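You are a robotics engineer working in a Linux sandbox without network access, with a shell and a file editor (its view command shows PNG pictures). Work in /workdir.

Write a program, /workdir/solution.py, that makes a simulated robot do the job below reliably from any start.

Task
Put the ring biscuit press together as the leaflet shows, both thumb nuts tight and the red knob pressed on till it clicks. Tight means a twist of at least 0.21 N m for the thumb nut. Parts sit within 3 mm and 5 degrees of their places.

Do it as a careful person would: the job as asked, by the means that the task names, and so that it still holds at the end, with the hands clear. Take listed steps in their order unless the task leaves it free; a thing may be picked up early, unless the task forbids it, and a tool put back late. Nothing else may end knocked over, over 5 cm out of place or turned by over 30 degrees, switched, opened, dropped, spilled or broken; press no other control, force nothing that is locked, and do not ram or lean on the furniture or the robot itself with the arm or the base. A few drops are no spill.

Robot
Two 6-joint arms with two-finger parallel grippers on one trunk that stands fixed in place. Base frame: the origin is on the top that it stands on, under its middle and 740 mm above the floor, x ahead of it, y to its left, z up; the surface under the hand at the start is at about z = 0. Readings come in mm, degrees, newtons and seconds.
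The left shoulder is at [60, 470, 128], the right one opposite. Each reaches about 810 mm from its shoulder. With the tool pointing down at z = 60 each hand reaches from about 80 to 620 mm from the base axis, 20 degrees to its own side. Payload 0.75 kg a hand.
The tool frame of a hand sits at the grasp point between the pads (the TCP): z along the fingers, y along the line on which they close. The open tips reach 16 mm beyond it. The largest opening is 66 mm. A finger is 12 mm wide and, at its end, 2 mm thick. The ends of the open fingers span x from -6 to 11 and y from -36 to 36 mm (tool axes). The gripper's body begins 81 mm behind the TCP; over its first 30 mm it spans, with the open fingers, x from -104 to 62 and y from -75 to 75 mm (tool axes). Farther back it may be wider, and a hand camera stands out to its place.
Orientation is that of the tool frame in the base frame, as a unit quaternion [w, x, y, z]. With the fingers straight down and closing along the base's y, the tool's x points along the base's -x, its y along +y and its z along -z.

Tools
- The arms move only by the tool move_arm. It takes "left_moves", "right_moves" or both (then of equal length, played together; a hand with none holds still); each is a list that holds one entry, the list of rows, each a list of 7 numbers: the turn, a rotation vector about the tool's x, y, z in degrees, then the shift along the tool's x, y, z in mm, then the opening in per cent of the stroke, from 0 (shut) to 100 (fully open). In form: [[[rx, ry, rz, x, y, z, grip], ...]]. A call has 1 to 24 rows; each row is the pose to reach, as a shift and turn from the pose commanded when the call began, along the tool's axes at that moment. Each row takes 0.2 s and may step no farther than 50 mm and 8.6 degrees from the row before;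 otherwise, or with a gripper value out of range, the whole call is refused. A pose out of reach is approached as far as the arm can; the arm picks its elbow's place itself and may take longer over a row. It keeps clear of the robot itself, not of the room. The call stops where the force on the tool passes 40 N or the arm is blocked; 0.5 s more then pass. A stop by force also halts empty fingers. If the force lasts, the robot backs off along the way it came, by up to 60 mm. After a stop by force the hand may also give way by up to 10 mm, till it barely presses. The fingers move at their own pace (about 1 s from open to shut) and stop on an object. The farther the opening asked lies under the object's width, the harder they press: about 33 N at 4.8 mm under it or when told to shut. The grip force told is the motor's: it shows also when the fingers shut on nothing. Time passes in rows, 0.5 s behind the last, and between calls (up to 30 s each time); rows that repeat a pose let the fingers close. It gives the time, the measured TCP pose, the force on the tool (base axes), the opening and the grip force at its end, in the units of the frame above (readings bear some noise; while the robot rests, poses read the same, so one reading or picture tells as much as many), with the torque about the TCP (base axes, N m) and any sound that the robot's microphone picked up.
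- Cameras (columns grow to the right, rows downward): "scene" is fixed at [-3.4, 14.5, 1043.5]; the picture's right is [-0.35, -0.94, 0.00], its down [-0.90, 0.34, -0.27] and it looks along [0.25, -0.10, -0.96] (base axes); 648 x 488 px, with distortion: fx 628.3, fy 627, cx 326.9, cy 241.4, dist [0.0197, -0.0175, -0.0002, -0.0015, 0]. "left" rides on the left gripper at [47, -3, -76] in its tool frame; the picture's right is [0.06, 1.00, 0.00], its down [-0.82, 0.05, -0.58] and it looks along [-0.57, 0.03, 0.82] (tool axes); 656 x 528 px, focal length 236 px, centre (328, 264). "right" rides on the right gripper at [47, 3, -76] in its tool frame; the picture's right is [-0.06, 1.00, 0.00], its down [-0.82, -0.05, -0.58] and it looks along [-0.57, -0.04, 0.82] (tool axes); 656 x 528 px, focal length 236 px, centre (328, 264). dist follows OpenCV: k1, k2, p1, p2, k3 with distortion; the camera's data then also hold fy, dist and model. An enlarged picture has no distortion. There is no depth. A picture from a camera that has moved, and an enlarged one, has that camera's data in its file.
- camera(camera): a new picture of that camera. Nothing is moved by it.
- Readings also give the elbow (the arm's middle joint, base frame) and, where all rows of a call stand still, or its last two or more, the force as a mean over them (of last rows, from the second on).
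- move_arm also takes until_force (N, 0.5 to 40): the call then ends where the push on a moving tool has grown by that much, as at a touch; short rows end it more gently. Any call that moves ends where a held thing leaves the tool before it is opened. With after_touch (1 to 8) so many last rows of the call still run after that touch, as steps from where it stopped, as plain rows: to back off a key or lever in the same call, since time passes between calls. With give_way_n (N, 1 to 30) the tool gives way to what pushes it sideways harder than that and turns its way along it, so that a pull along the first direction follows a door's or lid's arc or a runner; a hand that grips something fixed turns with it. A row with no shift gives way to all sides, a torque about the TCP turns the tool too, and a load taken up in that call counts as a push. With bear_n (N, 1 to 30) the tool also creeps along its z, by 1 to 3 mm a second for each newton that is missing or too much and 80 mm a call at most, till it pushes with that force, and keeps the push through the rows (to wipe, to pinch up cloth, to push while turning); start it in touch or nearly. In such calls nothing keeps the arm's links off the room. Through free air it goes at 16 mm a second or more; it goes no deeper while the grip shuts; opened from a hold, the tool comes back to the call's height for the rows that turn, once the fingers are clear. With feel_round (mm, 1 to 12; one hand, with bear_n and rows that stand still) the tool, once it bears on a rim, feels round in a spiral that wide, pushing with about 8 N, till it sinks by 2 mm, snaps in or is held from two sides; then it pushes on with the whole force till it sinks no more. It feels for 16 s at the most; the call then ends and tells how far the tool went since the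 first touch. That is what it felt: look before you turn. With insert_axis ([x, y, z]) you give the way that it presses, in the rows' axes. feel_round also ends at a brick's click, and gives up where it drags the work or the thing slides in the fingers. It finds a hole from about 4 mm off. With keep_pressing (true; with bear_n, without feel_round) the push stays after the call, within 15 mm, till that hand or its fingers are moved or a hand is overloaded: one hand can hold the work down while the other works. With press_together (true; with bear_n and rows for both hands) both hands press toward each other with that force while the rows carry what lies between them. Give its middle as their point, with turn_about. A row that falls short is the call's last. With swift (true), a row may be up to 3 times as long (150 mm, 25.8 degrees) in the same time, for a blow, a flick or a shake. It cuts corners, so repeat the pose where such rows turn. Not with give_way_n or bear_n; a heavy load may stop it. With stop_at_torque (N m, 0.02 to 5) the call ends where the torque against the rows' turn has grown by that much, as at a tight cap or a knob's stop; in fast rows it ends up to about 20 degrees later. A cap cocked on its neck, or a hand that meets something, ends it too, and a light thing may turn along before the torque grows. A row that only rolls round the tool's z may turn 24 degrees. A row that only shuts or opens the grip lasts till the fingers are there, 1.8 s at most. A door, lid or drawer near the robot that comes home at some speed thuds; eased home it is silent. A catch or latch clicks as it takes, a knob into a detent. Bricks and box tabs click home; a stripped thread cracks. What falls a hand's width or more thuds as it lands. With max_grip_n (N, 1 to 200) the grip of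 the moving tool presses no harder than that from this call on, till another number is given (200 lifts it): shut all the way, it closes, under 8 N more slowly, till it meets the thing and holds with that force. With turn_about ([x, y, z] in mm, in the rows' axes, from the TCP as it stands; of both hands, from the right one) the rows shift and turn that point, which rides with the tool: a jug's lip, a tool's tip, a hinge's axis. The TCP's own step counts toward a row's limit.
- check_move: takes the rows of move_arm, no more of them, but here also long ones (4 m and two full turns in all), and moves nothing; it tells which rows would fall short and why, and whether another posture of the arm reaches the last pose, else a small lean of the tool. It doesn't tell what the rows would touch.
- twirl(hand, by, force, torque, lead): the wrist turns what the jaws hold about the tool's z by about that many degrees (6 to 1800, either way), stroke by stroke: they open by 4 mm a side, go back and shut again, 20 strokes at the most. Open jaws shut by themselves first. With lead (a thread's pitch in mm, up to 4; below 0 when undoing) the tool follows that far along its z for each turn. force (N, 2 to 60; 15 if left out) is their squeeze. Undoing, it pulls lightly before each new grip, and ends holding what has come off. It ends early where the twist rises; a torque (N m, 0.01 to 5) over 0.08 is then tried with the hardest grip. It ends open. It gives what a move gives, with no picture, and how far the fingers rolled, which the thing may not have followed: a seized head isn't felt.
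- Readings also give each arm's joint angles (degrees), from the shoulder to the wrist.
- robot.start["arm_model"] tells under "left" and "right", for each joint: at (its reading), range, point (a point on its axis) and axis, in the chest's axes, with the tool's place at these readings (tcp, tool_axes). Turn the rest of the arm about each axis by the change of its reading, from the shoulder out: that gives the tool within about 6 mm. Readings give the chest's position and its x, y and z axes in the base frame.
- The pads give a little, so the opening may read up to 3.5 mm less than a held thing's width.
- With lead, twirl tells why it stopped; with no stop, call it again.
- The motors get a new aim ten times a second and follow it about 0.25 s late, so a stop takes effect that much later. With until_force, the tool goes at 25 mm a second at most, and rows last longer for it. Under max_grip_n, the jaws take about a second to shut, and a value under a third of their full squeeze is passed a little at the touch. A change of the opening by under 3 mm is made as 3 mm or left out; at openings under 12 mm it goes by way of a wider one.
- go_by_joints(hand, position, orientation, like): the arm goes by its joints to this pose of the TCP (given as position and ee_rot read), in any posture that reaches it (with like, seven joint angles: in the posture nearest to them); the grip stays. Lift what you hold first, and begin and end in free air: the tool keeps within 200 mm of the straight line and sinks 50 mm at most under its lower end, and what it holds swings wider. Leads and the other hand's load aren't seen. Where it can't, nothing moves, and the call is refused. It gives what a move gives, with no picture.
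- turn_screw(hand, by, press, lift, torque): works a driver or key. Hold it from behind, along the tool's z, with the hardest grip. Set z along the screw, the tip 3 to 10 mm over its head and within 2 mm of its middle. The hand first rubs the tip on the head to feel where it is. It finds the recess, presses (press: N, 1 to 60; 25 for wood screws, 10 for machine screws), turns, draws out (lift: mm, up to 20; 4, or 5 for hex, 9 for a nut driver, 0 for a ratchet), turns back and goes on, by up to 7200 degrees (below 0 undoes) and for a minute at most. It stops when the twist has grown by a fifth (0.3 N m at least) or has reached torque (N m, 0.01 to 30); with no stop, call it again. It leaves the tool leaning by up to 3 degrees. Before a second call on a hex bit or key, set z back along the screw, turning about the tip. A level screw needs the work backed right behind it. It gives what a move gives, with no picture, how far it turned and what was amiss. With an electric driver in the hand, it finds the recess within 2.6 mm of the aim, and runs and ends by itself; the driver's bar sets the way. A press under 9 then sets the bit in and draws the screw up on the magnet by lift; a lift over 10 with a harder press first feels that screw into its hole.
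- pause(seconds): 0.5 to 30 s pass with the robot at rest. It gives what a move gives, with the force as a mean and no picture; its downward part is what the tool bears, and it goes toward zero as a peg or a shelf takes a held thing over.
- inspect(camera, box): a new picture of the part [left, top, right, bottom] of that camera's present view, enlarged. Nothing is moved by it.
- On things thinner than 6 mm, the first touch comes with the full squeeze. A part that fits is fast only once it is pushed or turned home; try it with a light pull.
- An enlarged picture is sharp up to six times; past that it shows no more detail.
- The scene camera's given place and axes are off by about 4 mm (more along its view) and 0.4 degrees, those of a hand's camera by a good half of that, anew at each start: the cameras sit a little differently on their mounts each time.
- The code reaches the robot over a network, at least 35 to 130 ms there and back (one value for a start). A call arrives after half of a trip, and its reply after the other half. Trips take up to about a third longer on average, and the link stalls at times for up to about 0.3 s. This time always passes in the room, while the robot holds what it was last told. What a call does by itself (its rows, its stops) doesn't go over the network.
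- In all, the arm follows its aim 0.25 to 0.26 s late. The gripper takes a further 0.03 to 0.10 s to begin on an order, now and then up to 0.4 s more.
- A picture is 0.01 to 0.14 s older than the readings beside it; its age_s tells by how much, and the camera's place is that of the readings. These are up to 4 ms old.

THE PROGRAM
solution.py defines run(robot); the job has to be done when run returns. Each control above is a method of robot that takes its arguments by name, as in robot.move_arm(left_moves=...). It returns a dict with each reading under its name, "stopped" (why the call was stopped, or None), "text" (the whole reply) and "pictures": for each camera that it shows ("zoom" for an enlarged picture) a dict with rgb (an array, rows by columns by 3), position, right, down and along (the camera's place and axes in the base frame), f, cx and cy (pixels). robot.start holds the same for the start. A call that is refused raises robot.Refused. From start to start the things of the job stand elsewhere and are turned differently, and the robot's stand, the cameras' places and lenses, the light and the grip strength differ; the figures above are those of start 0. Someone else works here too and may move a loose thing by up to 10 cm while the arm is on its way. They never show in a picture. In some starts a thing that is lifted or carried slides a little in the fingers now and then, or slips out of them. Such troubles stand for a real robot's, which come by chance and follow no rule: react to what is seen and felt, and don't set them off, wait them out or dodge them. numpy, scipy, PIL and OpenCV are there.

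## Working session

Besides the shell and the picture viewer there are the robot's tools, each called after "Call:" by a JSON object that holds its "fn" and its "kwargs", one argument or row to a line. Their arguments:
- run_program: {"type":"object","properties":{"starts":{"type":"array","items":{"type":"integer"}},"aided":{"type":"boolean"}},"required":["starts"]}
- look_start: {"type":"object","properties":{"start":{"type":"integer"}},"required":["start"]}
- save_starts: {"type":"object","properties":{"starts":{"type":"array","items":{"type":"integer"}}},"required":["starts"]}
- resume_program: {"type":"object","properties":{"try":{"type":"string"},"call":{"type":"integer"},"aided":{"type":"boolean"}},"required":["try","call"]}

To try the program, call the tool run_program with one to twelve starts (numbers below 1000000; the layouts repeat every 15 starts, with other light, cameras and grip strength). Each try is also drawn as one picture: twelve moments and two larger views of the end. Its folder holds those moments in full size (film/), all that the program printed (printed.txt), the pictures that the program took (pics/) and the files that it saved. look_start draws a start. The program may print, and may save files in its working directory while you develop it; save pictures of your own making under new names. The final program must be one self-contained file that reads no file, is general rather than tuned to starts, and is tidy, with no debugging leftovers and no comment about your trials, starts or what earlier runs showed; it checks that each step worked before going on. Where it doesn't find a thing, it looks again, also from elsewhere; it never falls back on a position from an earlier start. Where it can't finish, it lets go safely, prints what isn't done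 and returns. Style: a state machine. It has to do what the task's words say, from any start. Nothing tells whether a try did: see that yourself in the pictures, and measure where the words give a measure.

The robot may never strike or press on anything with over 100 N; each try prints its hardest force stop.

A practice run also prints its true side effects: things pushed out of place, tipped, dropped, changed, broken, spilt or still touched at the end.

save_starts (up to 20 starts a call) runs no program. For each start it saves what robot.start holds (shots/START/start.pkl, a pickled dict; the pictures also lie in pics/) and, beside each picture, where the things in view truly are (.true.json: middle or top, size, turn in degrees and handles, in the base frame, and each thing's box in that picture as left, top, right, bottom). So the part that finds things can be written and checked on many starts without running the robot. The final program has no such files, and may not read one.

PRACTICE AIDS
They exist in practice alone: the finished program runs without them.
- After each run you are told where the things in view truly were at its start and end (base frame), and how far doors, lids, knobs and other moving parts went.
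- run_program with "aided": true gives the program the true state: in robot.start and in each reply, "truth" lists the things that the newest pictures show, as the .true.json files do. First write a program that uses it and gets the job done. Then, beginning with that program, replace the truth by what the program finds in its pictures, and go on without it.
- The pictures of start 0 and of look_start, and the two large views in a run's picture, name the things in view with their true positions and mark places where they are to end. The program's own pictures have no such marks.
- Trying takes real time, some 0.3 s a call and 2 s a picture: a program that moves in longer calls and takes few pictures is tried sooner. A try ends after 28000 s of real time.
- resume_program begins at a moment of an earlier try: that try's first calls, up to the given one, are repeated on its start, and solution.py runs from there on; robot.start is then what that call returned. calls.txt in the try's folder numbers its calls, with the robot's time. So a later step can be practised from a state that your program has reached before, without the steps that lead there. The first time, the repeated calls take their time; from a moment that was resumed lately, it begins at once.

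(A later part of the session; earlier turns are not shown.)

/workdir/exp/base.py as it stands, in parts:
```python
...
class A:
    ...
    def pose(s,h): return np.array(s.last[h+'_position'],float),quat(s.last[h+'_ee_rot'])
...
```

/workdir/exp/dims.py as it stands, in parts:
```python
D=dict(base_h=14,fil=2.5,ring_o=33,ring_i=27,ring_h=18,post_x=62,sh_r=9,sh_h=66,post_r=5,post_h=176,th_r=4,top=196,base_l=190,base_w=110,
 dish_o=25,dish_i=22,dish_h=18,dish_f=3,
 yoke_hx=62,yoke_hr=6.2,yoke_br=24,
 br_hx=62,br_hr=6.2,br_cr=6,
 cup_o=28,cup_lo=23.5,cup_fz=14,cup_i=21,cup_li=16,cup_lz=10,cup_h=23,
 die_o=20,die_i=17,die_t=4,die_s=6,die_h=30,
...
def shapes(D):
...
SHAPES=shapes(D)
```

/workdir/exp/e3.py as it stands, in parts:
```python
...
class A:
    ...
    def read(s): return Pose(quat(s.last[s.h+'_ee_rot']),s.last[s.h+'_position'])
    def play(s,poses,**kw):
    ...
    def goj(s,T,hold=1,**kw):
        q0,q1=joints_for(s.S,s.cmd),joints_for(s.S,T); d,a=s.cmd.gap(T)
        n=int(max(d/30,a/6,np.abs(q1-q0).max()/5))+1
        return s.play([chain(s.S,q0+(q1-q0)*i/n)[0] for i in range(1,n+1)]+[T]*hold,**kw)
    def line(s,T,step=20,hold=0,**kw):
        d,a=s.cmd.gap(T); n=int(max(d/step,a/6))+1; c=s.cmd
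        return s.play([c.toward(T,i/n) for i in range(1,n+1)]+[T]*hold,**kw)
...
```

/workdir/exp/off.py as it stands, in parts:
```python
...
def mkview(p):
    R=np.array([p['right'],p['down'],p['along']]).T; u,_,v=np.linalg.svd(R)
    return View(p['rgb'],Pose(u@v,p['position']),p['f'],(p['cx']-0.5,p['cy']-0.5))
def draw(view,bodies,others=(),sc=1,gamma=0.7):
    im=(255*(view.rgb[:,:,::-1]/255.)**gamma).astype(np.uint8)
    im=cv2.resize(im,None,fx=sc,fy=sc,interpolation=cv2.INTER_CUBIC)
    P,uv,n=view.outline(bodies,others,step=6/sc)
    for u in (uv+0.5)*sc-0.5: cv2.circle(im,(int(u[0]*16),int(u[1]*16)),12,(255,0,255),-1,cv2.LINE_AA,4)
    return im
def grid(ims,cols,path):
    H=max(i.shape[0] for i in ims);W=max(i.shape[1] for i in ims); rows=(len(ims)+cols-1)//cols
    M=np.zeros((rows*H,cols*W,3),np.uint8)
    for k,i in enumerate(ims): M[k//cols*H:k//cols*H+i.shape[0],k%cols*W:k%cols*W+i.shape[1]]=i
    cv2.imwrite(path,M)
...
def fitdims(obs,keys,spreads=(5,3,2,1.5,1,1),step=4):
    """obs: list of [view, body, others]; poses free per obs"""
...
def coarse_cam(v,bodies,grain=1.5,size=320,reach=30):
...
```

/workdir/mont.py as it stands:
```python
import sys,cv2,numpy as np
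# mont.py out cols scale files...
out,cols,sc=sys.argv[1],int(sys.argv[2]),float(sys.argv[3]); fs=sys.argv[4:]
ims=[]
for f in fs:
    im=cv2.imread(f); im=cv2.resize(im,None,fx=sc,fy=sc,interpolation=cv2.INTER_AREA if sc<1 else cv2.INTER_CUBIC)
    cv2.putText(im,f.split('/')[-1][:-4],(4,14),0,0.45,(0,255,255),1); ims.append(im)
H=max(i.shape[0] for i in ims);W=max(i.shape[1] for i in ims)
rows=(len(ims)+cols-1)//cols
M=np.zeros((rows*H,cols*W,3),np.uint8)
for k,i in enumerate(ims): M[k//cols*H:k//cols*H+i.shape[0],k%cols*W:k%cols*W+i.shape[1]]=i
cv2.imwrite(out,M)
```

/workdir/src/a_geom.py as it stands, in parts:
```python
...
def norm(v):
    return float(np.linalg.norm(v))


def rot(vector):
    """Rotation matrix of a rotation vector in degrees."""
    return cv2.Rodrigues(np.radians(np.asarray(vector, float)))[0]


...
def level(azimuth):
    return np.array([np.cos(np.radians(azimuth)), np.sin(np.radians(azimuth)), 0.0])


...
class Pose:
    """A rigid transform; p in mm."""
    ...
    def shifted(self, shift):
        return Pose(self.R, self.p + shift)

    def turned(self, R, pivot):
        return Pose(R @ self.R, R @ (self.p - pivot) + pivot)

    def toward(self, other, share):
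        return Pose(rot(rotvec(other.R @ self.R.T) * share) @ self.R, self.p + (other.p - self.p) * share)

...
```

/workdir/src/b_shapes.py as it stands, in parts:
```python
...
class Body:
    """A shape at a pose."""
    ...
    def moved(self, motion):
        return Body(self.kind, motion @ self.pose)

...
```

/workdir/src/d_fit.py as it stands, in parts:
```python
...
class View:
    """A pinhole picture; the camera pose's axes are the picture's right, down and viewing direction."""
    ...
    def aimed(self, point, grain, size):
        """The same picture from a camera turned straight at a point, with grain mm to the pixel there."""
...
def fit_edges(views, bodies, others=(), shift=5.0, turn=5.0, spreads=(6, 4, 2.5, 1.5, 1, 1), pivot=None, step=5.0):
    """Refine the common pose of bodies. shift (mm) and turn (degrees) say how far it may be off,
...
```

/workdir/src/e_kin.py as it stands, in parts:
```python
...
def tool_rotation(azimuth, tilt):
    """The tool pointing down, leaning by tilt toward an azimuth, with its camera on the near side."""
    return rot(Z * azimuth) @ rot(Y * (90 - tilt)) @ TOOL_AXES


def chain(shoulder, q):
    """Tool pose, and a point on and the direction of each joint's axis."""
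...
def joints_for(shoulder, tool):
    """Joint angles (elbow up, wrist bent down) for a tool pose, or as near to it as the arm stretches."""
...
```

```bash
cd /workdir; d=$(ls -d runs/* | tail -1); ls $d | tr '\n' ' '; python3 mont.py view/a.png 6 0.36 $d/p[0-9]*.png; python3 - <<E
import pickle,numpy as np
np.set_printoptions(precision=2,suppress=True,linewidth=170)
P,L=pickle.load(open('$d/log.pkl','rb'))
for a,b in zip(L,L[1:]): print('move',b[1]-a[1],'lag',b[0]-b[1],'dp',b[3]-b[5])
E
```

```text
calls.txt film film.png log.pkl p0_0170_stand.png p0_030_stand.png p0_1170_stand.png p0_130_stand.png p0_2170_stand.png p0_230_stand.png p0_3170_stand.png p0_330_stand.png p10_0_nut.png p10_1_nut.png p10_2_nut.png p11_1_nut.png p11_2_nut.png p12_1_knob.png p12_2_knob.png p1_0_dish.png p1_2_dish.png p2_0_yoke.png p2_1_yoke.png p2_2_yoke.png p3_0_cup.png p4_2_die.png p5_0_barrel.png p5_1_barrel.png p5_2_barrel.png p6_0_plunger.png p6_2_plunger.png p7_0_sleeve.png p7_1_sleeve.png p7_2_sleeve.png p8_0_sleeve.png p8_1_sleeve.png p8_2_sleeve.png p9_0_bridge.png p9_1_bridge.png p9_2_bridge.png pics printed.txt solution.py move [-0.28 -0.17  1.34  0.01 -1.34  0.04] lag [-0.27 -0.16  0.33  0.24 -0.2  -0.26] dp [-1.29  0.19 -1.02]
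move [ 0.08 -0.29  0.76 -0.15 -0.35  0.25] lag [ 0.22 -0.1   0.1   0.02 -0.14  0.22] dp [1.   0.85 0.1 ]
move [-4.08 -0.31  0.2   2.85 -0.02 -5.46] lag [-0.3  -0.23  0.02  0.18  0.3  -0.25] dp [-1.69  0.42  0.7 ]
move [ 1.98 -0.18  0.84 -1.27 -0.56  2.64] lag [ 0.39 -0.17  0.09 -0.28 -0.02  0.53] dp [0.92 1.24 0.36]
move [ 1.27  0.08 -0.1  -0.89  0.13  1.62] lag [ 0.43  0.31 -0.91 -0.26  0.38  0.61] dp [ 3.07 -1.34  3.78]
move [ 3.22 -0.72  0.68 -2.27  0.02  4.3 ] lag [ 0.32 -0.35 -0.29 -0.04  0.5   0.33] dp [0.84 1.61 3.06]
move [-2.02  0.53 -0.96  1.35 -0.15 -2.68] lag [-0.01  1.25 -1.47  0.16  0.62 -0.02] dp [ 3.5  -4.3   1.85]
move [ 0.01  0.05 -0.08 -0.01  0.03  0.01] lag [-0.36  0.56 -0.54  0.39  0.38 -0.48] dp [ 0.1  -2.01 -0.14]
move [-3.11 -0.07  0.12  2.08  0.25 -4.09] lag [-0.51  0.11 -0.91  0.43  0.95 -0.56] dp [-0.96 -1.69  4.04]
move [ 1.99  0.06 -0.09 -1.23 -0.2   2.7 ] lag [-0.15  0.23 -0.35  0.14  0.46 -0.25] dp [-0.23 -0.53  0.32]
move [ 1.05  0.02 -0.1  -0.73  0.17  1.27] lag [-0.35  0.45 -0.6   0.31  0.4  -0.42] dp [ 0.04 -2.09  0.86]
move [-1.45 -0.41 -0.36  0.88  1.71 -1.89] lag [-0.88 -0.09 -1.25  0.7   0.67 -1.04] dp [-1.05 -3.96  8.01]
move [ 1.69  0.52 -0.68 -1.01 -0.75  2.13] lag [-0.37  1.29 -1.12  0.3   0.05 -0.38] dp [ 2.38 -5.58  0.14]
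move [ 0.1  -0.06  0.27 -0.03 -0.58  0.17] lag [-0.44  0.4   0.19  0.3   0.   -0.51] dp [-1.55 -0.82 -3.64]
move [ 1.33 -3.31 -0.45 -0.86  5.06  1.53] lag [-0.28 -0.21 -0.91  0.28  0.43 -0.28] dp [ 0.33 -1.7   6.72]
move [-0.39  2.2   0.32  0.03 -4.57 -0.24] lag [-0.11  1.45  0.21  0.3  -0.31 -0.16] dp [ 1.4  -1.55 -9.23]
move [-1.77 -0.05  0.35  1.28 -0.14 -2.36] lag [-0.26  1.38  0.03  0.27 -0.24 -0.26] dp [ 0.79 -2.4  -7.74]
move [-2.55 -1.5   1.21  1.61  0.94 -3.28] lag [-0.07  0.35 -0.13  0.17  0.35  0.03] dp [ 0.04  0.14 -1.64]
move [ 2.36  2.45 -0.57 -1.44 -1.56  3.02] lag [ 0.09  1.49 -0.91 -0.   -0.35  0.21] dp [ 4.19 -5.05 -1.69]
move [ 0.05  0.03 -0.29 -0.04  0.27  0.07] lag [-0.13  0.65 -0.7   0.14  0.28 -0.08] dp [ 1.26 -2.47  0.64]
move [-0.52 -0.4   1.13  0.35 -0.45 -0.73] lag [-0.02 -0.25  0.11  0.06  0.09  0.12] dp [-0.55  0.85  0.5 ]
move [ 2.2   0.05 -0.7  -1.52  0.38  3.09] lag [-0.02  0.76 -0.98  0.14  0.45 -0.13] dp [ 2.25 -2.64  1.6 ]
move [-1.78  0.01 -0.06  1.1  -0.02 -2.42] lag [-0.23  0.61 -0.58  0.33  0.24 -0.26] dp [ 1.   -2.15  0.08]
move [ 1.96  1.57 -5.47 -1.15  3.43  2.5 ] lag [-0.43  1.26 -0.96  0.38  0.46 -0.57] dp [ 1.25 -4.21 -1.64]
```

View /workdir/view/a.png

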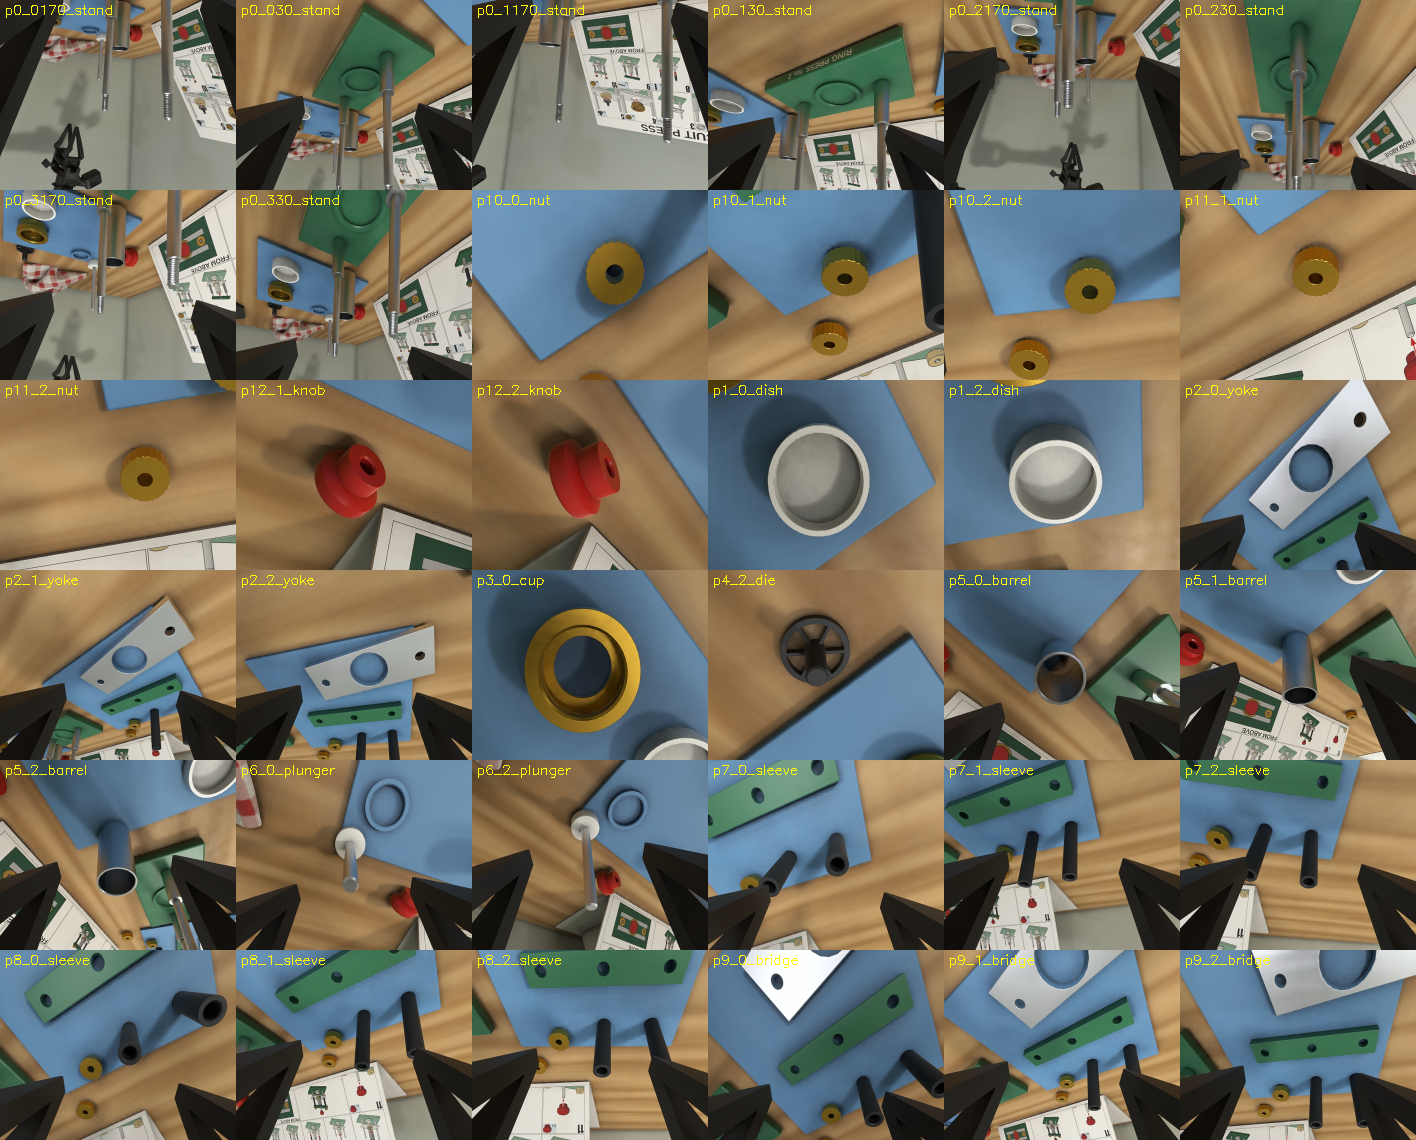

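```bash
cd /workdir; cat > exp/e4.py <<'E'
def run(robot):
    out=[]; rng=np.random.default_rng(1)
    for h,s,base in(('left',1,Pose(tool_rotation(-55,30),[250,180,230])),('right',-1,Pose(tool_rotation(30,25),[370,-330,190]))):
        a=A(robot,h); a.last=robot.pause(seconds=0.5); a.cmd=a.read()
        a.goj(Pose(tool_rotation(0,10),a.cmd.p*[1,1,0]+[0,0,270])); a.goj(base,hold=2)
        q0=joints_for(a.S,base); q=q0.copy()
        for i in range(36):
            q=q0+(q-q0)*0.6+rng.normal(size=6)*[1.6,0.5,0.5][i%3]
            a.line(chain(a.S,q)[0],hold=2); r=a.last
            out.append((h,q,joints_for(a.S,a.read()),r[h+'_joint angles'],r[h+'_force'],r[h+'_ft_torque'],r['clock']))
        for i in range(3):
            r=a.last=robot.pause(seconds=2); out.append((h,q,joints_for(a.S,a.read()),r[h+'_joint angles'],r[h+'_force'],r[h+'_ft_torque'],r['clock']))
        a.goj(Pose(tool_rotation(0,10),[380,s*440,280]))
    pickle.dump(out,open('log.pkl','wb'))
E
cat src/a_geom.py src/e_kin.py exp/e3.py exp/e4.py > solution.py
```

```text
(no output)
```

Call:
{"fn": "run_program", "kwargs": {
  "starts": [14]
}}

```text
start 14: the program ran to its end; ended at 126 s after 86 calls; force stops 0; side effects: none; picture: runs/007_start14/film.png
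truly, at the start (base frame, mm): press stand middle [307.0, 20.0, 100.0], turned -90.0 degrees; catch dish middle [247.0, -160.0, 17.0], turned -90.0 degrees; wide yoke middle [224.0, 318.0, 13.0], turned 93.0 degrees; die cup middle [247.0, -240.0, 20.0], turned -90.0 degrees; ring die middle [244.0, -367.0, 15.0], turned -158.0 degrees; dough barrel middle [361.0, -123.0, 52.0], turned -44.0 degrees; plunger middle [408.0, -326.0, 72.0], turned 51.0 degrees; spacer sleeve middle [372.0, 327.0, 51.0], turned -95.0 degrees; spacer sleeve middle [368.0, 267.0, 51.0], turned -95.0 degrees; narrow bridge middle [303.0, 272.0, 14.0], turned -95.0 degrees; thumb nut middle [378.0, 206.0, 16.0], turned 103.0 degrees; thumb nut middle [430.0, 152.0, 8.0], turned 141.0 degrees; palm knob middle [456.0, -230.0, 21.0], turned 37.0 degrees; draining board middle [307.0, -230.0, 8.0], turned -90.0 degrees; press leaflet middle [577.0, 20.0, 133.0], turned -90.0 degrees; peg board middle [292.0, 258.0, 14.0], turned -95.0 degrees
truly, at the end (base frame, mm): press stand middle [307.0, 20.0, 100.0], turned -90.0 degrees; catch dish middle [247.0, -160.0, 17.0], turned -90.0 degrees; wide yoke middle [224.0, 318.0, 13.0], turned 93.0 degrees; die cup middle [247.0, -240.0, 20.0], turned -90.0 degrees; ring die middle [244.0, -367.0, 15.0], turned -158.0 degrees; dough barrel middle [361.0, -123.0, 52.0], turned -44.0 degrees; plunger middle [408.0, -326.0, 72.0], turned 51.0 degrees; spacer sleeve middle [372.0, 327.0, 51.0], turned -95.0 degrees; spacer sleeve middle [368.0, 267.0, 51.0], turned -95.0 degrees; narrow bridge middle [303.0, 272.0, 14.0], turned -95.0 degrees; thumb nut middle [378.0, 206.0, 16.0], turned 103.0 degrees; thumb nut middle [430.0, 152.0, 8.0], turned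 141.0 degrees; palm knob middle [456.0, -230.0, 21.0], turned 37.0 degrees; tea towel middle [320.0, -527.0, 22.0], its own corners [[342.0, -442.0, 1.0], [265.0, -550.0, 1.0], [273.0, -612.0, 15.0], [410.0, -471.0, 1.0]], 23% lying open; peg board middle [292.0, 258.0, 14.0], turned -95.0 degrees; draining board middle [307.0, -230.0, 8.0], turned -90.0 degrees
```

```bash
cd /workdir; d=$(ls -d runs/* | tail -1); cat > /tmp/t5.py <<E
exec(open('/workdir/exp/off.py').read()); exec(open('src/e_kin.py').read())
L=pickle.load(open('$d/log.pkl','rb'))
for h in('left','right'):
    l=[x for x in L if x[0]==h]; S=np.array([60,470*(1 if h=='left' else -1),128.])
    C=np.array([x[1] for x in l]);Q=np.array([x[2] for x in l]); tau=[]
    print('ik-vs-read',np.mean(Q-np.array([np.delete(x[3],2) for x in l])*([-1,1,1,-1,1,-1] if h=='left' else 1),0))
    for x in l:
        T,P,Ax=chain(S,x[2]); tau.append(np.cross(Ax,T.p-P)@x[4]/1000+Ax@x[5])
    tau=np.array(tau); lag=C-Q; mv=np.vstack([np.zeros(6),np.diff(Q,axis=0)])
    for j in range(6):
        k,b=np.polyfit(lag[:,j],tau[:,j],1); res=(tau[:,j]-k*lag[:,j]-b)/k
        up=mv[:,j]>0.3; dn=mv[:,j]<-0.3
        print(h,j,'k %.2f Nm/deg bias %.2f res %.2f'%(k,-b/k,res.std()),'lag up %.2f+-%.2f dn %.2f+-%.2f'%(lag[up,j].mean(),lag[up,j].std(),lag[dn,j].mean(),lag[dn,j].std()))
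    for j in(0,1,2):
        print('j',j,' '.join('%.2f/%.2f'%(m,g) for m,g in zip(mv[:,j],lag[:,j])))
E
python3 /tmp/t5.py
```

```text
ik-vs-read [-0.01 -0.    0.01  0.01 -0.03 -0.06]
left 0 k -0.24 Nm/deg bias -0.34 res 0.80 lag up -0.23+-0.20 dn -0.42+-0.22
left 1 k -0.34 Nm/deg bias 1.50 res 1.64 lag up 1.28+-0.00 dn -0.14+-0.22
left 2 k -3.00 Nm/deg bias -0.29 res 0.23 lag up 0.04+-0.20 dn -0.92+-0.22
left 3 k -0.07 Nm/deg bias 0.25 res 1.24 lag up 0.39+-0.14 dn 0.41+-0.19
left 4 k -0.28 Nm/deg bias 0.68 res 2.26 lag up 0.39+-0.24 dn -0.22+-0.23
left 5 k -0.00 Nm/deg bias -0.29 res 5.73 lag up -0.35+-0.32 dn -0.55+-0.23
j 0 0.00/-0.22 -0.30/-0.40 -0.29/-0.51 -1.33/-0.30 -0.77/-0.31 1.61/0.03 -0.04/-0.64 0.06/-0.34 0.64/-0.43 1.56/-0.55 -0.40/-0.67 -0.42/-0.47 -1.51/-0.50 0.15/-0.34 0.43/-0.08 1.48/-0.18 -0.88/0.04 0.02/-0.36 2.33/-0.05 -0.74/-0.52 -0.10/-0.40 -2.64/-0.51 -0.11/-0.25 0.21/-0.17 1.30/-0.48 0.28/-0.57 -1.05/-0.40 -0.51/-0.84 -0.09/-0.62 -0.14/-0.93 0.70/-0.28 -0.13/-0.52 0.22/-0.08 0.77/-0.07 -0.67/-0.14 0.12/-0.12 -0.01/-0.10 -0.02/-0.08 -0.01/-0.07
j 1 0.00/1.03 -0.04/0.83 0.02/0.30 -0.10/-0.24 -1.18/0.03 0.04/-0.17 -1.80/-0.55 -0.01/0.32 0.21/1.54 0.01/0.23 0.05/1.25 0.86/1.28 1.35/1.28 -0.02/0.69 -0.06/0.95 0.04/1.09 0.05/0.76 -0.05/0.95 0.05/0.48 -0.05/0.46 -0.33/-0.03 -0.12/1.31 0.02/1.22 0.01/0.46 -0.11/0.00 0.00/0.04 -0.02/0.46 -0.02/1.01 0.03/0.86 0.06/1.21 0.15/1.15 0.04/0.95 -0.38/-0.17 -1.42/0.01 -0.07/1.02 0.04/1.24 0.00/1.24 0.02/1.22 0.04/1.18
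j 2 0.00/0.21 0.25/-0.07 -0.04/-0.47 0.10/-0.58 -0.04/-0.65 -0.25/-0.57 -0.04/-0.17 -0.02/-0.25 0.14/-0.24 1.02/0.13 -0.09/-0.90 -0.83/-1.08 -0.17/-0.28 0.06/0.02 0.05/-0.53 -0.10/-0.56 -0.21/-0.98 0.04/-0.09 -0.24/-1.00 -0.12/-0.82 -0.46/-1.19 -0.67/-1.14 -0.03/-0.22 0.10/-0.24 0.14/-0.16 0.00/-0.18 -0.04/-0.71 1.38/-0.23 0.00/-0.28 -0.01/-0.54 -1.18/-0.73 -0.23/-0.61 0.01/0.11 3.23/0.23 -0.50/-0.82 -0.65/-0.59 -0.11/-0.48 -0.10/-0.38 -0.11/-0.27
ik-vs-read [ 0.   -0.03  0.02  0.01 -0.06  0.02]
right 0 k -0.35 Nm/deg bias 0.31 res 0.54 lag up 0.31+-0.12 dn 0.12+-0.17
right 1 k -0.32 Nm/deg bias 0.18 res 1.54 lag up 0.91+-0.15 dn -0.54+-0.03
right 2 k -2.11 Nm/deg bias -0.24 res 0.35 lag up 0.10+-0.24 dn -0.61+-0.30
right 3 k -0.04 Nm/deg bias 0.10 res 2.22 lag up -0.15+-0.23 dn -0.21+-0.19
right 4 k -0.25 Nm/deg bias -1.06 res 2.26 lag up 0.05+-0.26 dn -0.19+-0.16
right 5 k -0.04 Nm/deg bias 0.22 res 0.60 lag up 0.26+-0.26 dn 0.20+-0.27
j 0 0.00/0.29 0.20/0.20 -0.22/0.08 0.90/0.22 -0.06/0.29 -0.76/0.23 0.46/0.45 0.33/0.36 0.14/0.15 -1.13/0.22 0.80/0.22 0.09/0.03 -2.00/-0.11 0.64/0.25 0.08/0.42 2.93/0.23 -0.58/-0.17 -1.25/-0.02 -0.33/0.13 0.62/0.33 0.06/0.43 -2.17/0.35 0.57/0.25 1.15/0.10 0.87/0.47 0.29/0.20 -0.56/0.14 -1.14/0.12 -0.27/0.31 0.70/0.35 0.22/0.53 -0.01/0.24 0.66/0.23 -2.20/0.34 0.22/0.69 1.03/0.57 0.12/0.45 0.03/0.42 0.00/0.42
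j 1 0.00/-0.75 -0.20/-0.48 -0.28/-0.47 -0.02/0.18 0.03/0.02 0.03/0.31 -0.43/-0.57 -0.01/-0.27 -0.00/-0.65 -0.02/0.34 -0.02/0.40 -0.01/0.70 -0.02/0.28 0.11/0.41 -0.06/0.39 0.00/0.43 -0.02/0.07 0.08/0.86 -0.48/-0.51 -0.07/0.13 0.51/0.76 0.03/-0.18 -0.03/0.54 -0.04/0.39 0.93/1.11 -0.01/-0.11 -0.01/0.45 0.01/0.97 0.10/0.22 -0.10/0.42 0.01/0.45 0.02/1.08 -0.01/-0.01 0.64/0.86 0.03/0.09 -0.00/-0.68 -0.01/-0.67 -0.02/-0.65 -0.13/-0.52
j 2 0.00/-0.19 0.13/-0.44 0.06/-0.06 -1.23/-1.01 0.31/-0.26 0.32/-0.23 1.41/-0.17 -0.07/-0.73 -0.06/-0.60 -3.62/-0.89 0.03/-0.22 0.49/0.15 0.02/-0.30 -0.07/0.51 0.85/0.26 1.12/0.26 0.05/0.19 -0.04/0.35 -0.77/-0.23 0.21/0.45 -0.05/-0.34 0.30/0.33 0.41/0.17 0.44/0.29 -0.39/-0.57 -0.01/0.09 -0.07/-0.35 0.06/0.15 -0.08/0.33 0.22/0.16 -0.28/-0.85 -0.30/-0.75 -0.85/-0.36 1.43/0.46 0.08/0.25 0.02/0.39 0.04/0.35 0.03/0.32 0.12/0.20
```

```bash
cd /workdir; cat > /tmp/t6.py <<E
exec(open('/workdir/exp/off.py').read()); exec(open('src/e_kin.py').read())
L=pickle.load(open('runs/007_start14/log.pkl','rb'))
for h in('left','right'):
    l=[x for x in L if x[0]==h][:36]; S=np.array([60,470*(1 if h=='left' else -1),128.])
    C=np.array([x[1] for x in l]);Q=np.array([x[2] for x in l]); lag=C-Q
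    print(np.corrcoef(lag.T)); 
    P=np.array([chain(S,c)[0].p for c in C]); step=np.r_[0,np.linalg.norm(np.diff(P,axis=0),axis=1)]
    for i in range(1,14): print('%5.1f'%step[i],'dcmd',C[i]-C[i-1],'lag',lag[i], l[i][6]-l[i-1][6])
E
python3 /tmp/t6.py
```

```text
[[ 1.   -0.15 -0.03 -0.42 -0.06  0.62]
 [-0.15  1.   -0.21 -0.14  0.11  0.02]
 [-0.03 -0.21  1.    0.14 -0.26 -0.28]
 [-0.42 -0.14  0.14  1.    0.09 -0.79]
 [-0.06  0.11 -0.26  0.09  1.   -0.14]
 [ 0.62  0.02 -0.28 -0.79 -0.14  1.  ]]
  2.9 dcmd [-0.49 -0.24 -0.03  0.98 -0.57 -0.01] lag [-0.4   0.83 -0.07  0.44  0.1  -0.24] 1.200000000000001
  6.9 dcmd [-0.39 -0.51 -0.44  0.74 -0.33 -0.43] lag [-0.51  0.3  -0.47  0.55 -0.04 -0.69] 1.299999999999999
 10.1 dcmd [-1.12 -0.64 -0.01 -0.3   1.85  1.5 ] lag [-0.3  -0.24 -0.58  0.19  0.45 -0.37] 1.200000000000001
  8.9 dcmd [-0.78 -0.92 -0.11  0.05 -0.85 -0.6 ] lag [-0.31  0.03 -0.65  0.39  0.25 -0.64] 1.299999999999999
 15.5 dcmd [ 1.95 -0.16 -0.17  1.26 -0.3  -0.14] lag [ 0.03 -0.17 -0.57  0.48  0.03 -0.14] 1.3000000000000007
 15.9 dcmd [-0.71 -2.18  0.36 -0.09 -2.46 -1.51] lag [-0.64 -0.55 -0.17  0.53 -0.48 -0.72] 1.1999999999999993
  5.7 dcmd [ 0.36  0.86 -0.1  -0.18  0.5  -0.06] lag [-0.34  0.32 -0.25  0.43  0.08 -0.66] 1.3000000000000007
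 11.0 dcmd [ 0.55  1.43  0.15 -0.56  0.65 -0.04] lag [-0.43  1.54 -0.24  0.6   0.52 -0.94] 1.1999999999999993
  8.9 dcmd [ 1.44 -1.3   1.39  0.04 -1.97 -0.27] lag [-0.55  0.23  0.13  0.84 -0.42 -1.23] 1.3000000000000007
  5.4 dcmd [-0.52  1.07 -1.12 -0.5   0.91  0.1 ] lag [-0.67  1.25 -0.9   0.39  0.34 -0.58] 1.1999999999999993
  1.9 dcmd [-0.22  0.89 -1.    0.38  1.06  0.15] lag [-0.47  1.28 -1.08  0.27  0.57 -0.27] 1.3000000000000007
 12.8 dcmd [-1.55  1.36  0.63  1.54 -0.53 -2.13] lag [-0.5   1.28 -0.28  0.38  0.06 -0.58] 1.1999999999999993
  2.4 dcmd [ 0.31 -0.61  0.36 -0.42 -0.58  0.49] lag [-0.34  0.69  0.02  0.3  -0.33 -0.4 ] 1.3000000000000007
[[ 1.   -0.08 -0.02 -0.44 -0.11  0.66]
 [-0.08  1.    0.06 -0.04  0.11  0.35]
 [-0.02  0.06  1.   -0.14 -0.07 -0.06]
 [-0.44 -0.04 -0.14  1.    0.09 -0.57]
 [-0.11  0.11 -0.07  0.09  1.   -0.06]
 [ 0.66  0.35 -0.06 -0.57 -0.06  1.  ]]
  2.2 dcmd [ 0.12  0.06 -0.12 -0.3  -0.44 -0.22] lag [ 0.2  -0.48 -0.44 -0.08 -0.44 -0.14] 1.2000000000000028
  3.2 dcmd [-0.34 -0.27  0.44  0.28  0.17 -1.4 ] lag [ 0.08 -0.47 -0.06  0.02  0.13 -0.13] 1.2999999999999972
 19.7 dcmd [ 1.04  0.63 -2.17  1.2  -0.82 -1.63] lag [ 0.22  0.18 -1.01  0.06 -0.21  0.02] 1.2000000000000028
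 13.4 dcmd [-0.   -0.13  1.06 -1.31  1.53  0.52] lag [ 0.29  0.02 -0.26 -0.1   0.14  0.33] 1.2999999999999972
  6.0 dcmd [-0.82  0.32  0.35  0.18 -0.16  0.58] lag [ 0.23  0.31 -0.23 -0.12  0.13  0.32] 1.2000000000000028
  4.0 dcmd [ 0.67 -1.31  1.48 -0.81 -1.31  0.5 ] lag [ 0.45 -0.57 -0.17 -0.33 -0.1   0.29] 1.2999999999999972
  5.7 dcmd [ 0.23  0.29 -0.63  0.58 -0.28 -0.34] lag [ 0.36 -0.27 -0.73 -0.21 -0.05  0.24] 1.2000000000000028
  4.3 dcmd [-0.06 -0.39  0.07  0.01  1.16 -0.14] lag [ 0.15 -0.65 -0.6  -0.06  0.46 -0.04] 1.2999999999999972
 31.6 dcmd [-1.06  0.98 -3.91  4.99 -0.87 -0.8 ] lag [ 0.22  0.34 -0.89  0.01 -0.14  0.42] 1.5
  9.6 dcmd [ 0.8   0.03  0.7  -1.65  1.02  0.46] lag [ 0.22  0.4  -0.22 -0.13  0.27  0.09] 1.2000000000000028
  9.8 dcmd [-0.09  0.28  0.85 -1.08  0.29  0.17] lag [ 0.03  0.7   0.15 -0.09  0.1  -0.01] 1.2999999999999972
 12.3 dcmd [-2.14 -0.43 -0.43  0.73  0.3   1.69] lag [-0.11  0.28 -0.3   0.15  0.19  0.08] 1.2000000000000028
 10.6 dcmd [ 1.01  0.23  0.75 -0.83  0.84 -0.39] lag [ 0.25  0.41  0.51 -0.21  0.1   0.1 ] 1.2999999999999972
```

```bash
cd /workdir; cat > exp/e5.py <<'E'
def run(robot):
    h='left'; base=Pose(tool_rotation(-55,30),[300,127,230])
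    a=A(robot,h); a.goj(Pose(tool_rotation(0,10),a.cmd.p*[1,1,0]+[0,0,270])); a.goj(base,hold=2)
    lat=level(35); f=open('out.txt','w')
    def seq(name,shifts,n=1,hold=0,**kw):
        o=[]
        for s in shifts:
            T=base.shifted(s); c=a.cmd
            a.play([c.toward(T,i/n) for i in range(1,n+1)]+[T]*hold,**kw); o.append('%.1f'%((a.read().p-T.p)@lat))
        print(name,' '.join(o),file=f)
    seq('zero',[Z*0]*6)
    seq('zero x6 rows',[Z*0]*5,n=6)
    seq('z2',[Z*2,Z*0]*4)
    seq('z6',[Z*6,Z*0]*5)
    seq('z20',[Z*20,Z*0]*5)
    seq('z6 slow',[Z*6,Z*0]*4,n=6)
    seq('z20 slow',[Z*20,Z*0]*4,n=10)
    seq('z6 until',[Z*6,Z*0]*4,until_force=30)
    seq('lat1',[lat*i for i in (1,2,3,4,3,2,1,0)])
    seq('lat.3',[lat*i*0.3 for i in (1,2,3,4,3,2,1,0)])
    seq('z6 hold',[Z*6,Z*0]*4,hold=3)
    f.close()
E
cat src/a_geom.py src/e_kin.py exp/e3.py exp/e5.py > solution.py
cat > /tmp/t7.py <<'E'
exec(open('/workdir/exp/off.py').read())
D.update(base_h=16,fil=3,ring_o=33,ring_i=27,ring_h=20,post_x=62,sh_r=9,sh_h=70,post_r=5,post_h=180,th_r=3.8,top=200); SHAPES.update(shapes(D))
P,_=pickle.load(open('runs/006_start14/log.pkl','rb'))
TR={'dish':(247,-160,8,-90),'yoke':(224,318,8,93),'cup':(247,-240,8,0),'die':(244,-367,0,0),'barrel':(361,-123,8,0),'plunger':(408,-326,8,0),'p7':(372,327,8,0),'p8':(368,267,8,0),'bridge':(303,272,8,-95),'p10':(378,206,8,0),'p11':(430,152,0,0),'stand':(307,20,0,-90)}
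items=[]
for p in P:
    k=p['name'].split('_')[-1]; t=TR.get(k,TR.get(p['name'].split('_')[0]))
    if k=='knob': R=rot(Z*(37-90))@rot(Y*98); items.append((p,'knob',None)); continue
    items.append((p,k,Pose(rot(Z*t[3]),t[:3])))
T10={'p0':('dish',243,-109,8,0),'p1':('yoke',213,355,8,-93),'p2':('cup',241,-189,8,0),'p4':('barrel',323,-131,8,0),'p8':('bridge',290,350,8,-93),'p9':('nut',271,238,8,0),'p11':('knob',429,-63,0,0)}
for p in pickle.load(open('runs/005_start10/log.pkl','rb')):
    t=T10.get(p['name'].split('_')[0])
    if t: items.append((p,t[0],Pose(rot(Z*t[4]),t[1:4])))
obs={}
for p,k,T in items:
    v=mkview(p)
    if '170' in p['name']: continue
    if T is None:
        cands=[Pose(rot(Z*a)@rot(Y*98),[456,-230,21])@Pose(p=[0,0,-16]) for a in range(0,360,20)]
    else: cands=[T]
    best=None
    for T in cands:
        b=Body(k,T); big=k in('stand','yoke','bridge')
        b1=b.moved(coarse_cam(v,[b],1.5 if big else 0.7,320 if big else 260,30 if big else 40))
        f=fit_edges([v],[b1],shift=5,turn=3,spreads=(6,4,3,2,2)); b1=b1.moved(f.motion)
        if best is None or f.score>best[0]: best=(f.score,b1)
    obs.setdefault(k,[]).append([v,best[1],()])
pickle.dump({k:[(o[0].rgb,o[0].camera.R,o[0].camera.p,o[0].f,o[0].centre,o[1].pose.R,o[1].pose.p) for o in l] for k,l in obs.items()},open('/tmp/obs.pkl','wb'))
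ims=[]
for k,l in obs.items():
    if k=='stand': continue
    for o in l[:2]:
        s=110 if k in('yoke','bridge') else 75 if k in('barrel','plunger','sleeve') else 36
        a=o[0].aimed(o[1].middle,s/140,280); ims.append(draw(a,[o[1]]))
grid(ims,5,'view/a.png')
E
(time python3 /tmp/t7.py) > /tmp/t7.log 2>&1 &
```

```text
(no output)
```

Call:
{"fn": "run_program", "kwargs": {
  "starts": [14]
}}

```text
start 14: the program ran to its end; ended at 112 s after 89 calls; force stops 0; side effects: none; picture: runs/008_start14/film.png
truly, at the start (base frame, mm): press stand middle [307.0, 20.0, 100.0], turned -90.0 degrees; catch dish middle [247.0, -160.0, 17.0], turned -90.0 degrees; wide yoke middle [224.0, 318.0, 13.0], turned 93.0 degrees; die cup middle [247.0, -240.0, 20.0], turned -90.0 degrees; ring die middle [244.0, -367.0, 15.0], turned -158.0 degrees; dough barrel middle [361.0, -123.0, 52.0], turned -44.0 degrees; plunger middle [408.0, -326.0, 72.0], turned 51.0 degrees; spacer sleeve middle [372.0, 327.0, 51.0], turned -95.0 degrees; spacer sleeve middle [368.0, 267.0, 51.0], turned -95.0 degrees; narrow bridge middle [303.0, 272.0, 14.0], turned -95.0 degrees; thumb nut middle [378.0, 206.0, 16.0], turned 103.0 degrees; thumb nut middle [430.0, 152.0, 8.0], turned 141.0 degrees; palm knob middle [456.0, -230.0, 21.0], turned 37.0 degrees; draining board middle [307.0, -230.0, 8.0], turned -90.0 degrees; press leaflet middle [577.0, 20.0, 133.0], turned -90.0 degrees; peg board middle [292.0, 258.0, 14.0], turned -95.0 degrees
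truly, at the end (base frame, mm): press stand middle [307.0, 20.0, 100.0], turned -90.0 degrees; catch dish middle [247.0, -160.0, 17.0], turned -90.0 degrees; wide yoke middle [224.0, 318.0, 13.0], turned 93.0 degrees; die cup middle [247.0, -240.0, 20.0], turned -90.0 degrees; ring die middle [244.0, -367.0, 15.0], turned -158.0 degrees; dough barrel middle [361.0, -123.0, 52.0], turned -44.0 degrees; plunger middle [408.0, -326.0, 72.0], turned 51.0 degrees; spacer sleeve middle [372.0, 327.0, 51.0], turned -95.0 degrees; spacer sleeve middle [368.0, 267.0, 51.0], turned -95.0 degrees; narrow bridge middle [303.0, 272.0, 14.0], turned -95.0 degrees; thumb nut middle [378.0, 206.0, 16.0], turned 103.0 degrees; thumb nut middle [430.0, 152.0, 8.0], turned 141.0 degrees; palm knob middle [456.0, -230.0, 21.0], turned 37.0 degrees; draining board middle [307.0, -230.0, 8.0], turned -90.0 degrees; peg board middle [292.0, 258.0, 14.0], turned -95.0 degrees; press leaflet middle [577.0, 20.0, 133.0], turned -90.0 degrees
```

```bash
cd /workdir; d=$(ls -d runs/* | tail -1); cat $d/out.txt; cat /tmp/t7.log
```

```text
zero 0.1 0.2 0.2 0.3 0.4 0.5
zero x6 rows 0.6 0.6 1.1 1.1 1.2
z2 1.2 0.9 1.0 1.0 1.0 0.8 0.7 0.7
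z6 0.5 0.7 0.6 0.9 0.6 0.6 1.0 1.1 1.1 1.7
z20 2.0 2.0 1.8 2.0 1.7 0.3 0.1 0.1 -0.0 -0.4
z6 slow -0.3 0.1 -0.1 0.0 0.1 0.1 0.8 0.7
z20 slow 0.7 0.7 0.6 0.8 0.4 0.2 0.5 0.2
z6 until 0.3 0.3 0.2 0.1 0.1 -0.0 0.0 0.2
lat1 -0.7 -0.3 -0.7 -1.0 0.0 1.0 0.7 1.3
lat.3 0.9 0.6 0.3 0.1 0.4 0.0 0.3 0.6
z6 hold 0.4 0.2 0.0 0.1 0.2 0.0 0.1 0.4

real	0m30.340s
user	0m26.186s
sys	0m1.904s
```

View /workdir/view/a.png

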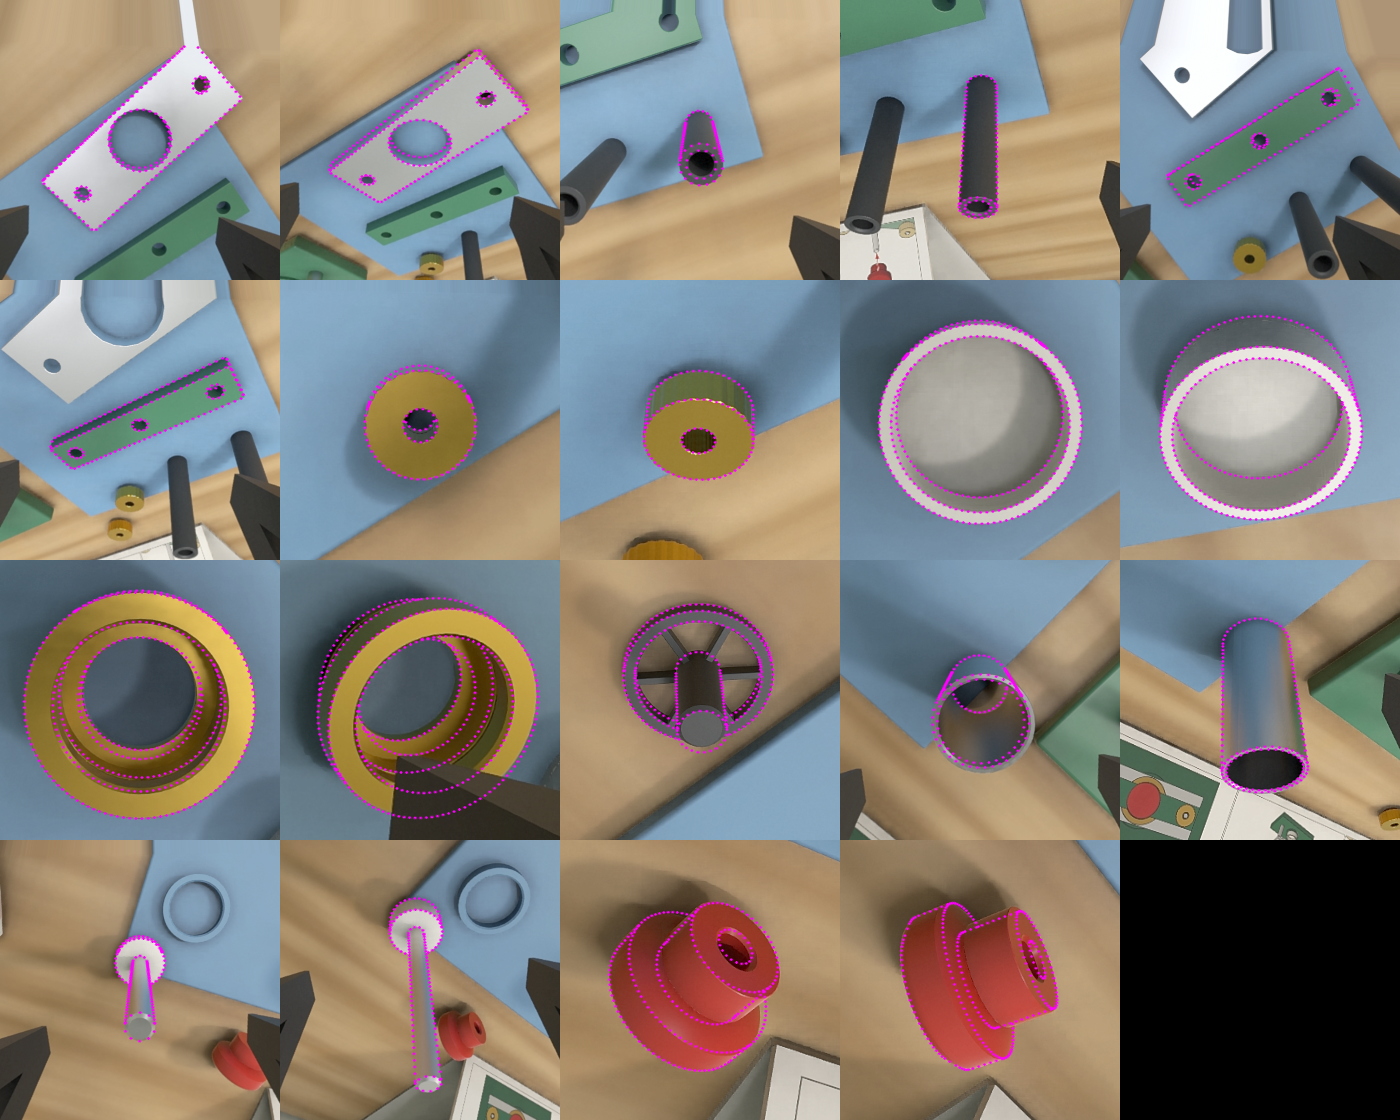

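```bash
cd /workdir
cat > /tmp/t8.py <<'E'
exec(open('/workdir/exp/off.py').read())
D.update(base_h=16,fil=3,ring_o=33,ring_i=27,ring_h=20,post_x=62,sh_r=9,sh_h=70,post_r=5,post_h=180,th_r=3.8,top=200,die_i=16,die_s=5.5,sl_i=5.6,kn_hub=14,yoke_hr=5.6,br_hr=5.6,br_cr=5.6); SHAPES.update(shapes(D))
O={k:[[View(o[0],Pose(o[1],o[2]),o[3],o[4]),Body(k,Pose(o[5],o[6])),()] for o in l] for k,l in pickle.load(open('/tmp/obs.pkl','rb')).items()}
K={'dish':'dish_i dish_h dish_f','yoke':'yoke_hx yoke_hr yoke_br','bridge':'br_hx br_hr br_cr','cup':'cup_i cup_li cup_lz cup_fz cup_lo','die':'die_i die_t die_s','barrel':'bar_i bar_h','plunger':'pl_t pl_r pl_o','sleeve':'sl_i sl_o','nut':'nut_z nut_i nut_hub','knob':'kn_hub kn_z kn_z2 kn_i','stand':'base_h fil ring_o ring_i ring_h sh_r sh_h post_r post_h th_r top base_w base_l'}
for k in K:
    l=O[k]
    for o in l:
        best=(0,)
        for t in range(6):
            m=Pose().turned(rot(np.random.normal(size=3)*1.5*(t>0)),o[1].middle).shifted(np.random.normal(size=3)*(t>0)*1.0)
            b=o[1].moved(m); f=fit_edges([o[0]],[b],spreads=(6,4,3,2,1.5,1,1))
            if f.score>best[0]: best=(f.score,b.moved(f.motion))
        o[1]=best[1]
    fitdims(l,K[k].split(),spreads=(3,2,2,1.5,1,1))
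    print(k,[round(fit_edges([o[0]],[o[1]],spreads=(1,)).score,2) for o in l])
ims=[]
for k,i,s in [('cup',0,32),('cup',1,32),('knob',0,28),('knob',1,28),('die',0,26),('knob',2,28)]:
    o=O[k][i]; a=o[0].aimed(o[1].middle,s/230,460); ims.append(draw(a,[o[1]]))
grid(ims,3,'view/a.png')
E
time python3 /tmp/t8.py
```

```text
{'dish_i': (22.03, 0.01), 'dish_h': (17.69, 0.11), 'dish_f': (2.77, 0.11)}
dish [0.9, 0.84, 0.59]
{'yoke_hx': (62.11, 0.07), 'yoke_hr': (5.48, 0.04), 'yoke_br': (23.99, 0.03)}
yoke [0.75, 0.82, 0.84, 0.79]
{'br_hx': (62.34, 0.08), 'br_hr': (5.43, 0.05), 'br_cr': (5.97, 0.07)}
bridge [0.67, 0.86, 0.89, 0.87]
{'cup_i': (21.06, 0.04), 'cup_li': (15.91, 0.03), 'cup_lz': (11.04, 0.12), 'cup_fz': (12.94, 0.19), 'cup_lo': (23.7, 0.07)}
cup [0.5, 0.57]
{'die_i': (16.6, 0.03), 'die_t': (4.37, 0.09), 'die_s': (5.73, 0.05)}
die [0.7]
{'bar_i': (18.26, 0.04), 'bar_h': (88.56, 0.34)}
barrel [0.66, 0.76, 0.84, 0.83]
{'pl_t': (14.65, 0.31), 'pl_r': (5.11, 0.07), 'pl_o': (17.36, 0.15)}
plunger [0.87, 0.86]
{'sl_i': (5.17, 0.06), 'sl_o': (8.78, 0.06)}
sleeve [0.91, 0.94, 0.93, 0.91, 0.93, 0.93]
{'nut_z': (5.79, 0.08), 'nut_i': (4.26, 0.02), 'nut_hub': (8.0, 4.47)}
nut [0.59, 0.76, 0.73, 0.8, 0.7, 0.72]
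{'kn_hub': (13.98, 0.03), 'kn_z': (15.97, 0.04), 'kn_z2': (24.7, 0.06), 'kn_i': (5.87, 0.12)}
knob [0.62, 0.6, 0.82]
{'base_h': (16.62, 0.15), 'fil': (3.36, 0.22), 'ring_o': (33.0, 0.05), 'ring_i': (27.32, 0.04), 'ring_h': (20.41, 0.12), 'sh_r': (8.97, 0.03), 'sh_h': (71.82, 0.17), 'post_r': (4.98, 0.02), 'post_h': (179.35, 0.25), 'th_r': (3.74, 0.06), 'top': (199.23, 0.32), 'base_w': (109.8, 0.18), 'base_l': (189.87, 0.22)}
stand [0.74, 0.81, 0.81, 0.76]
real	0m31.009s
user	0m30.057s
sys	0m0.994s
```

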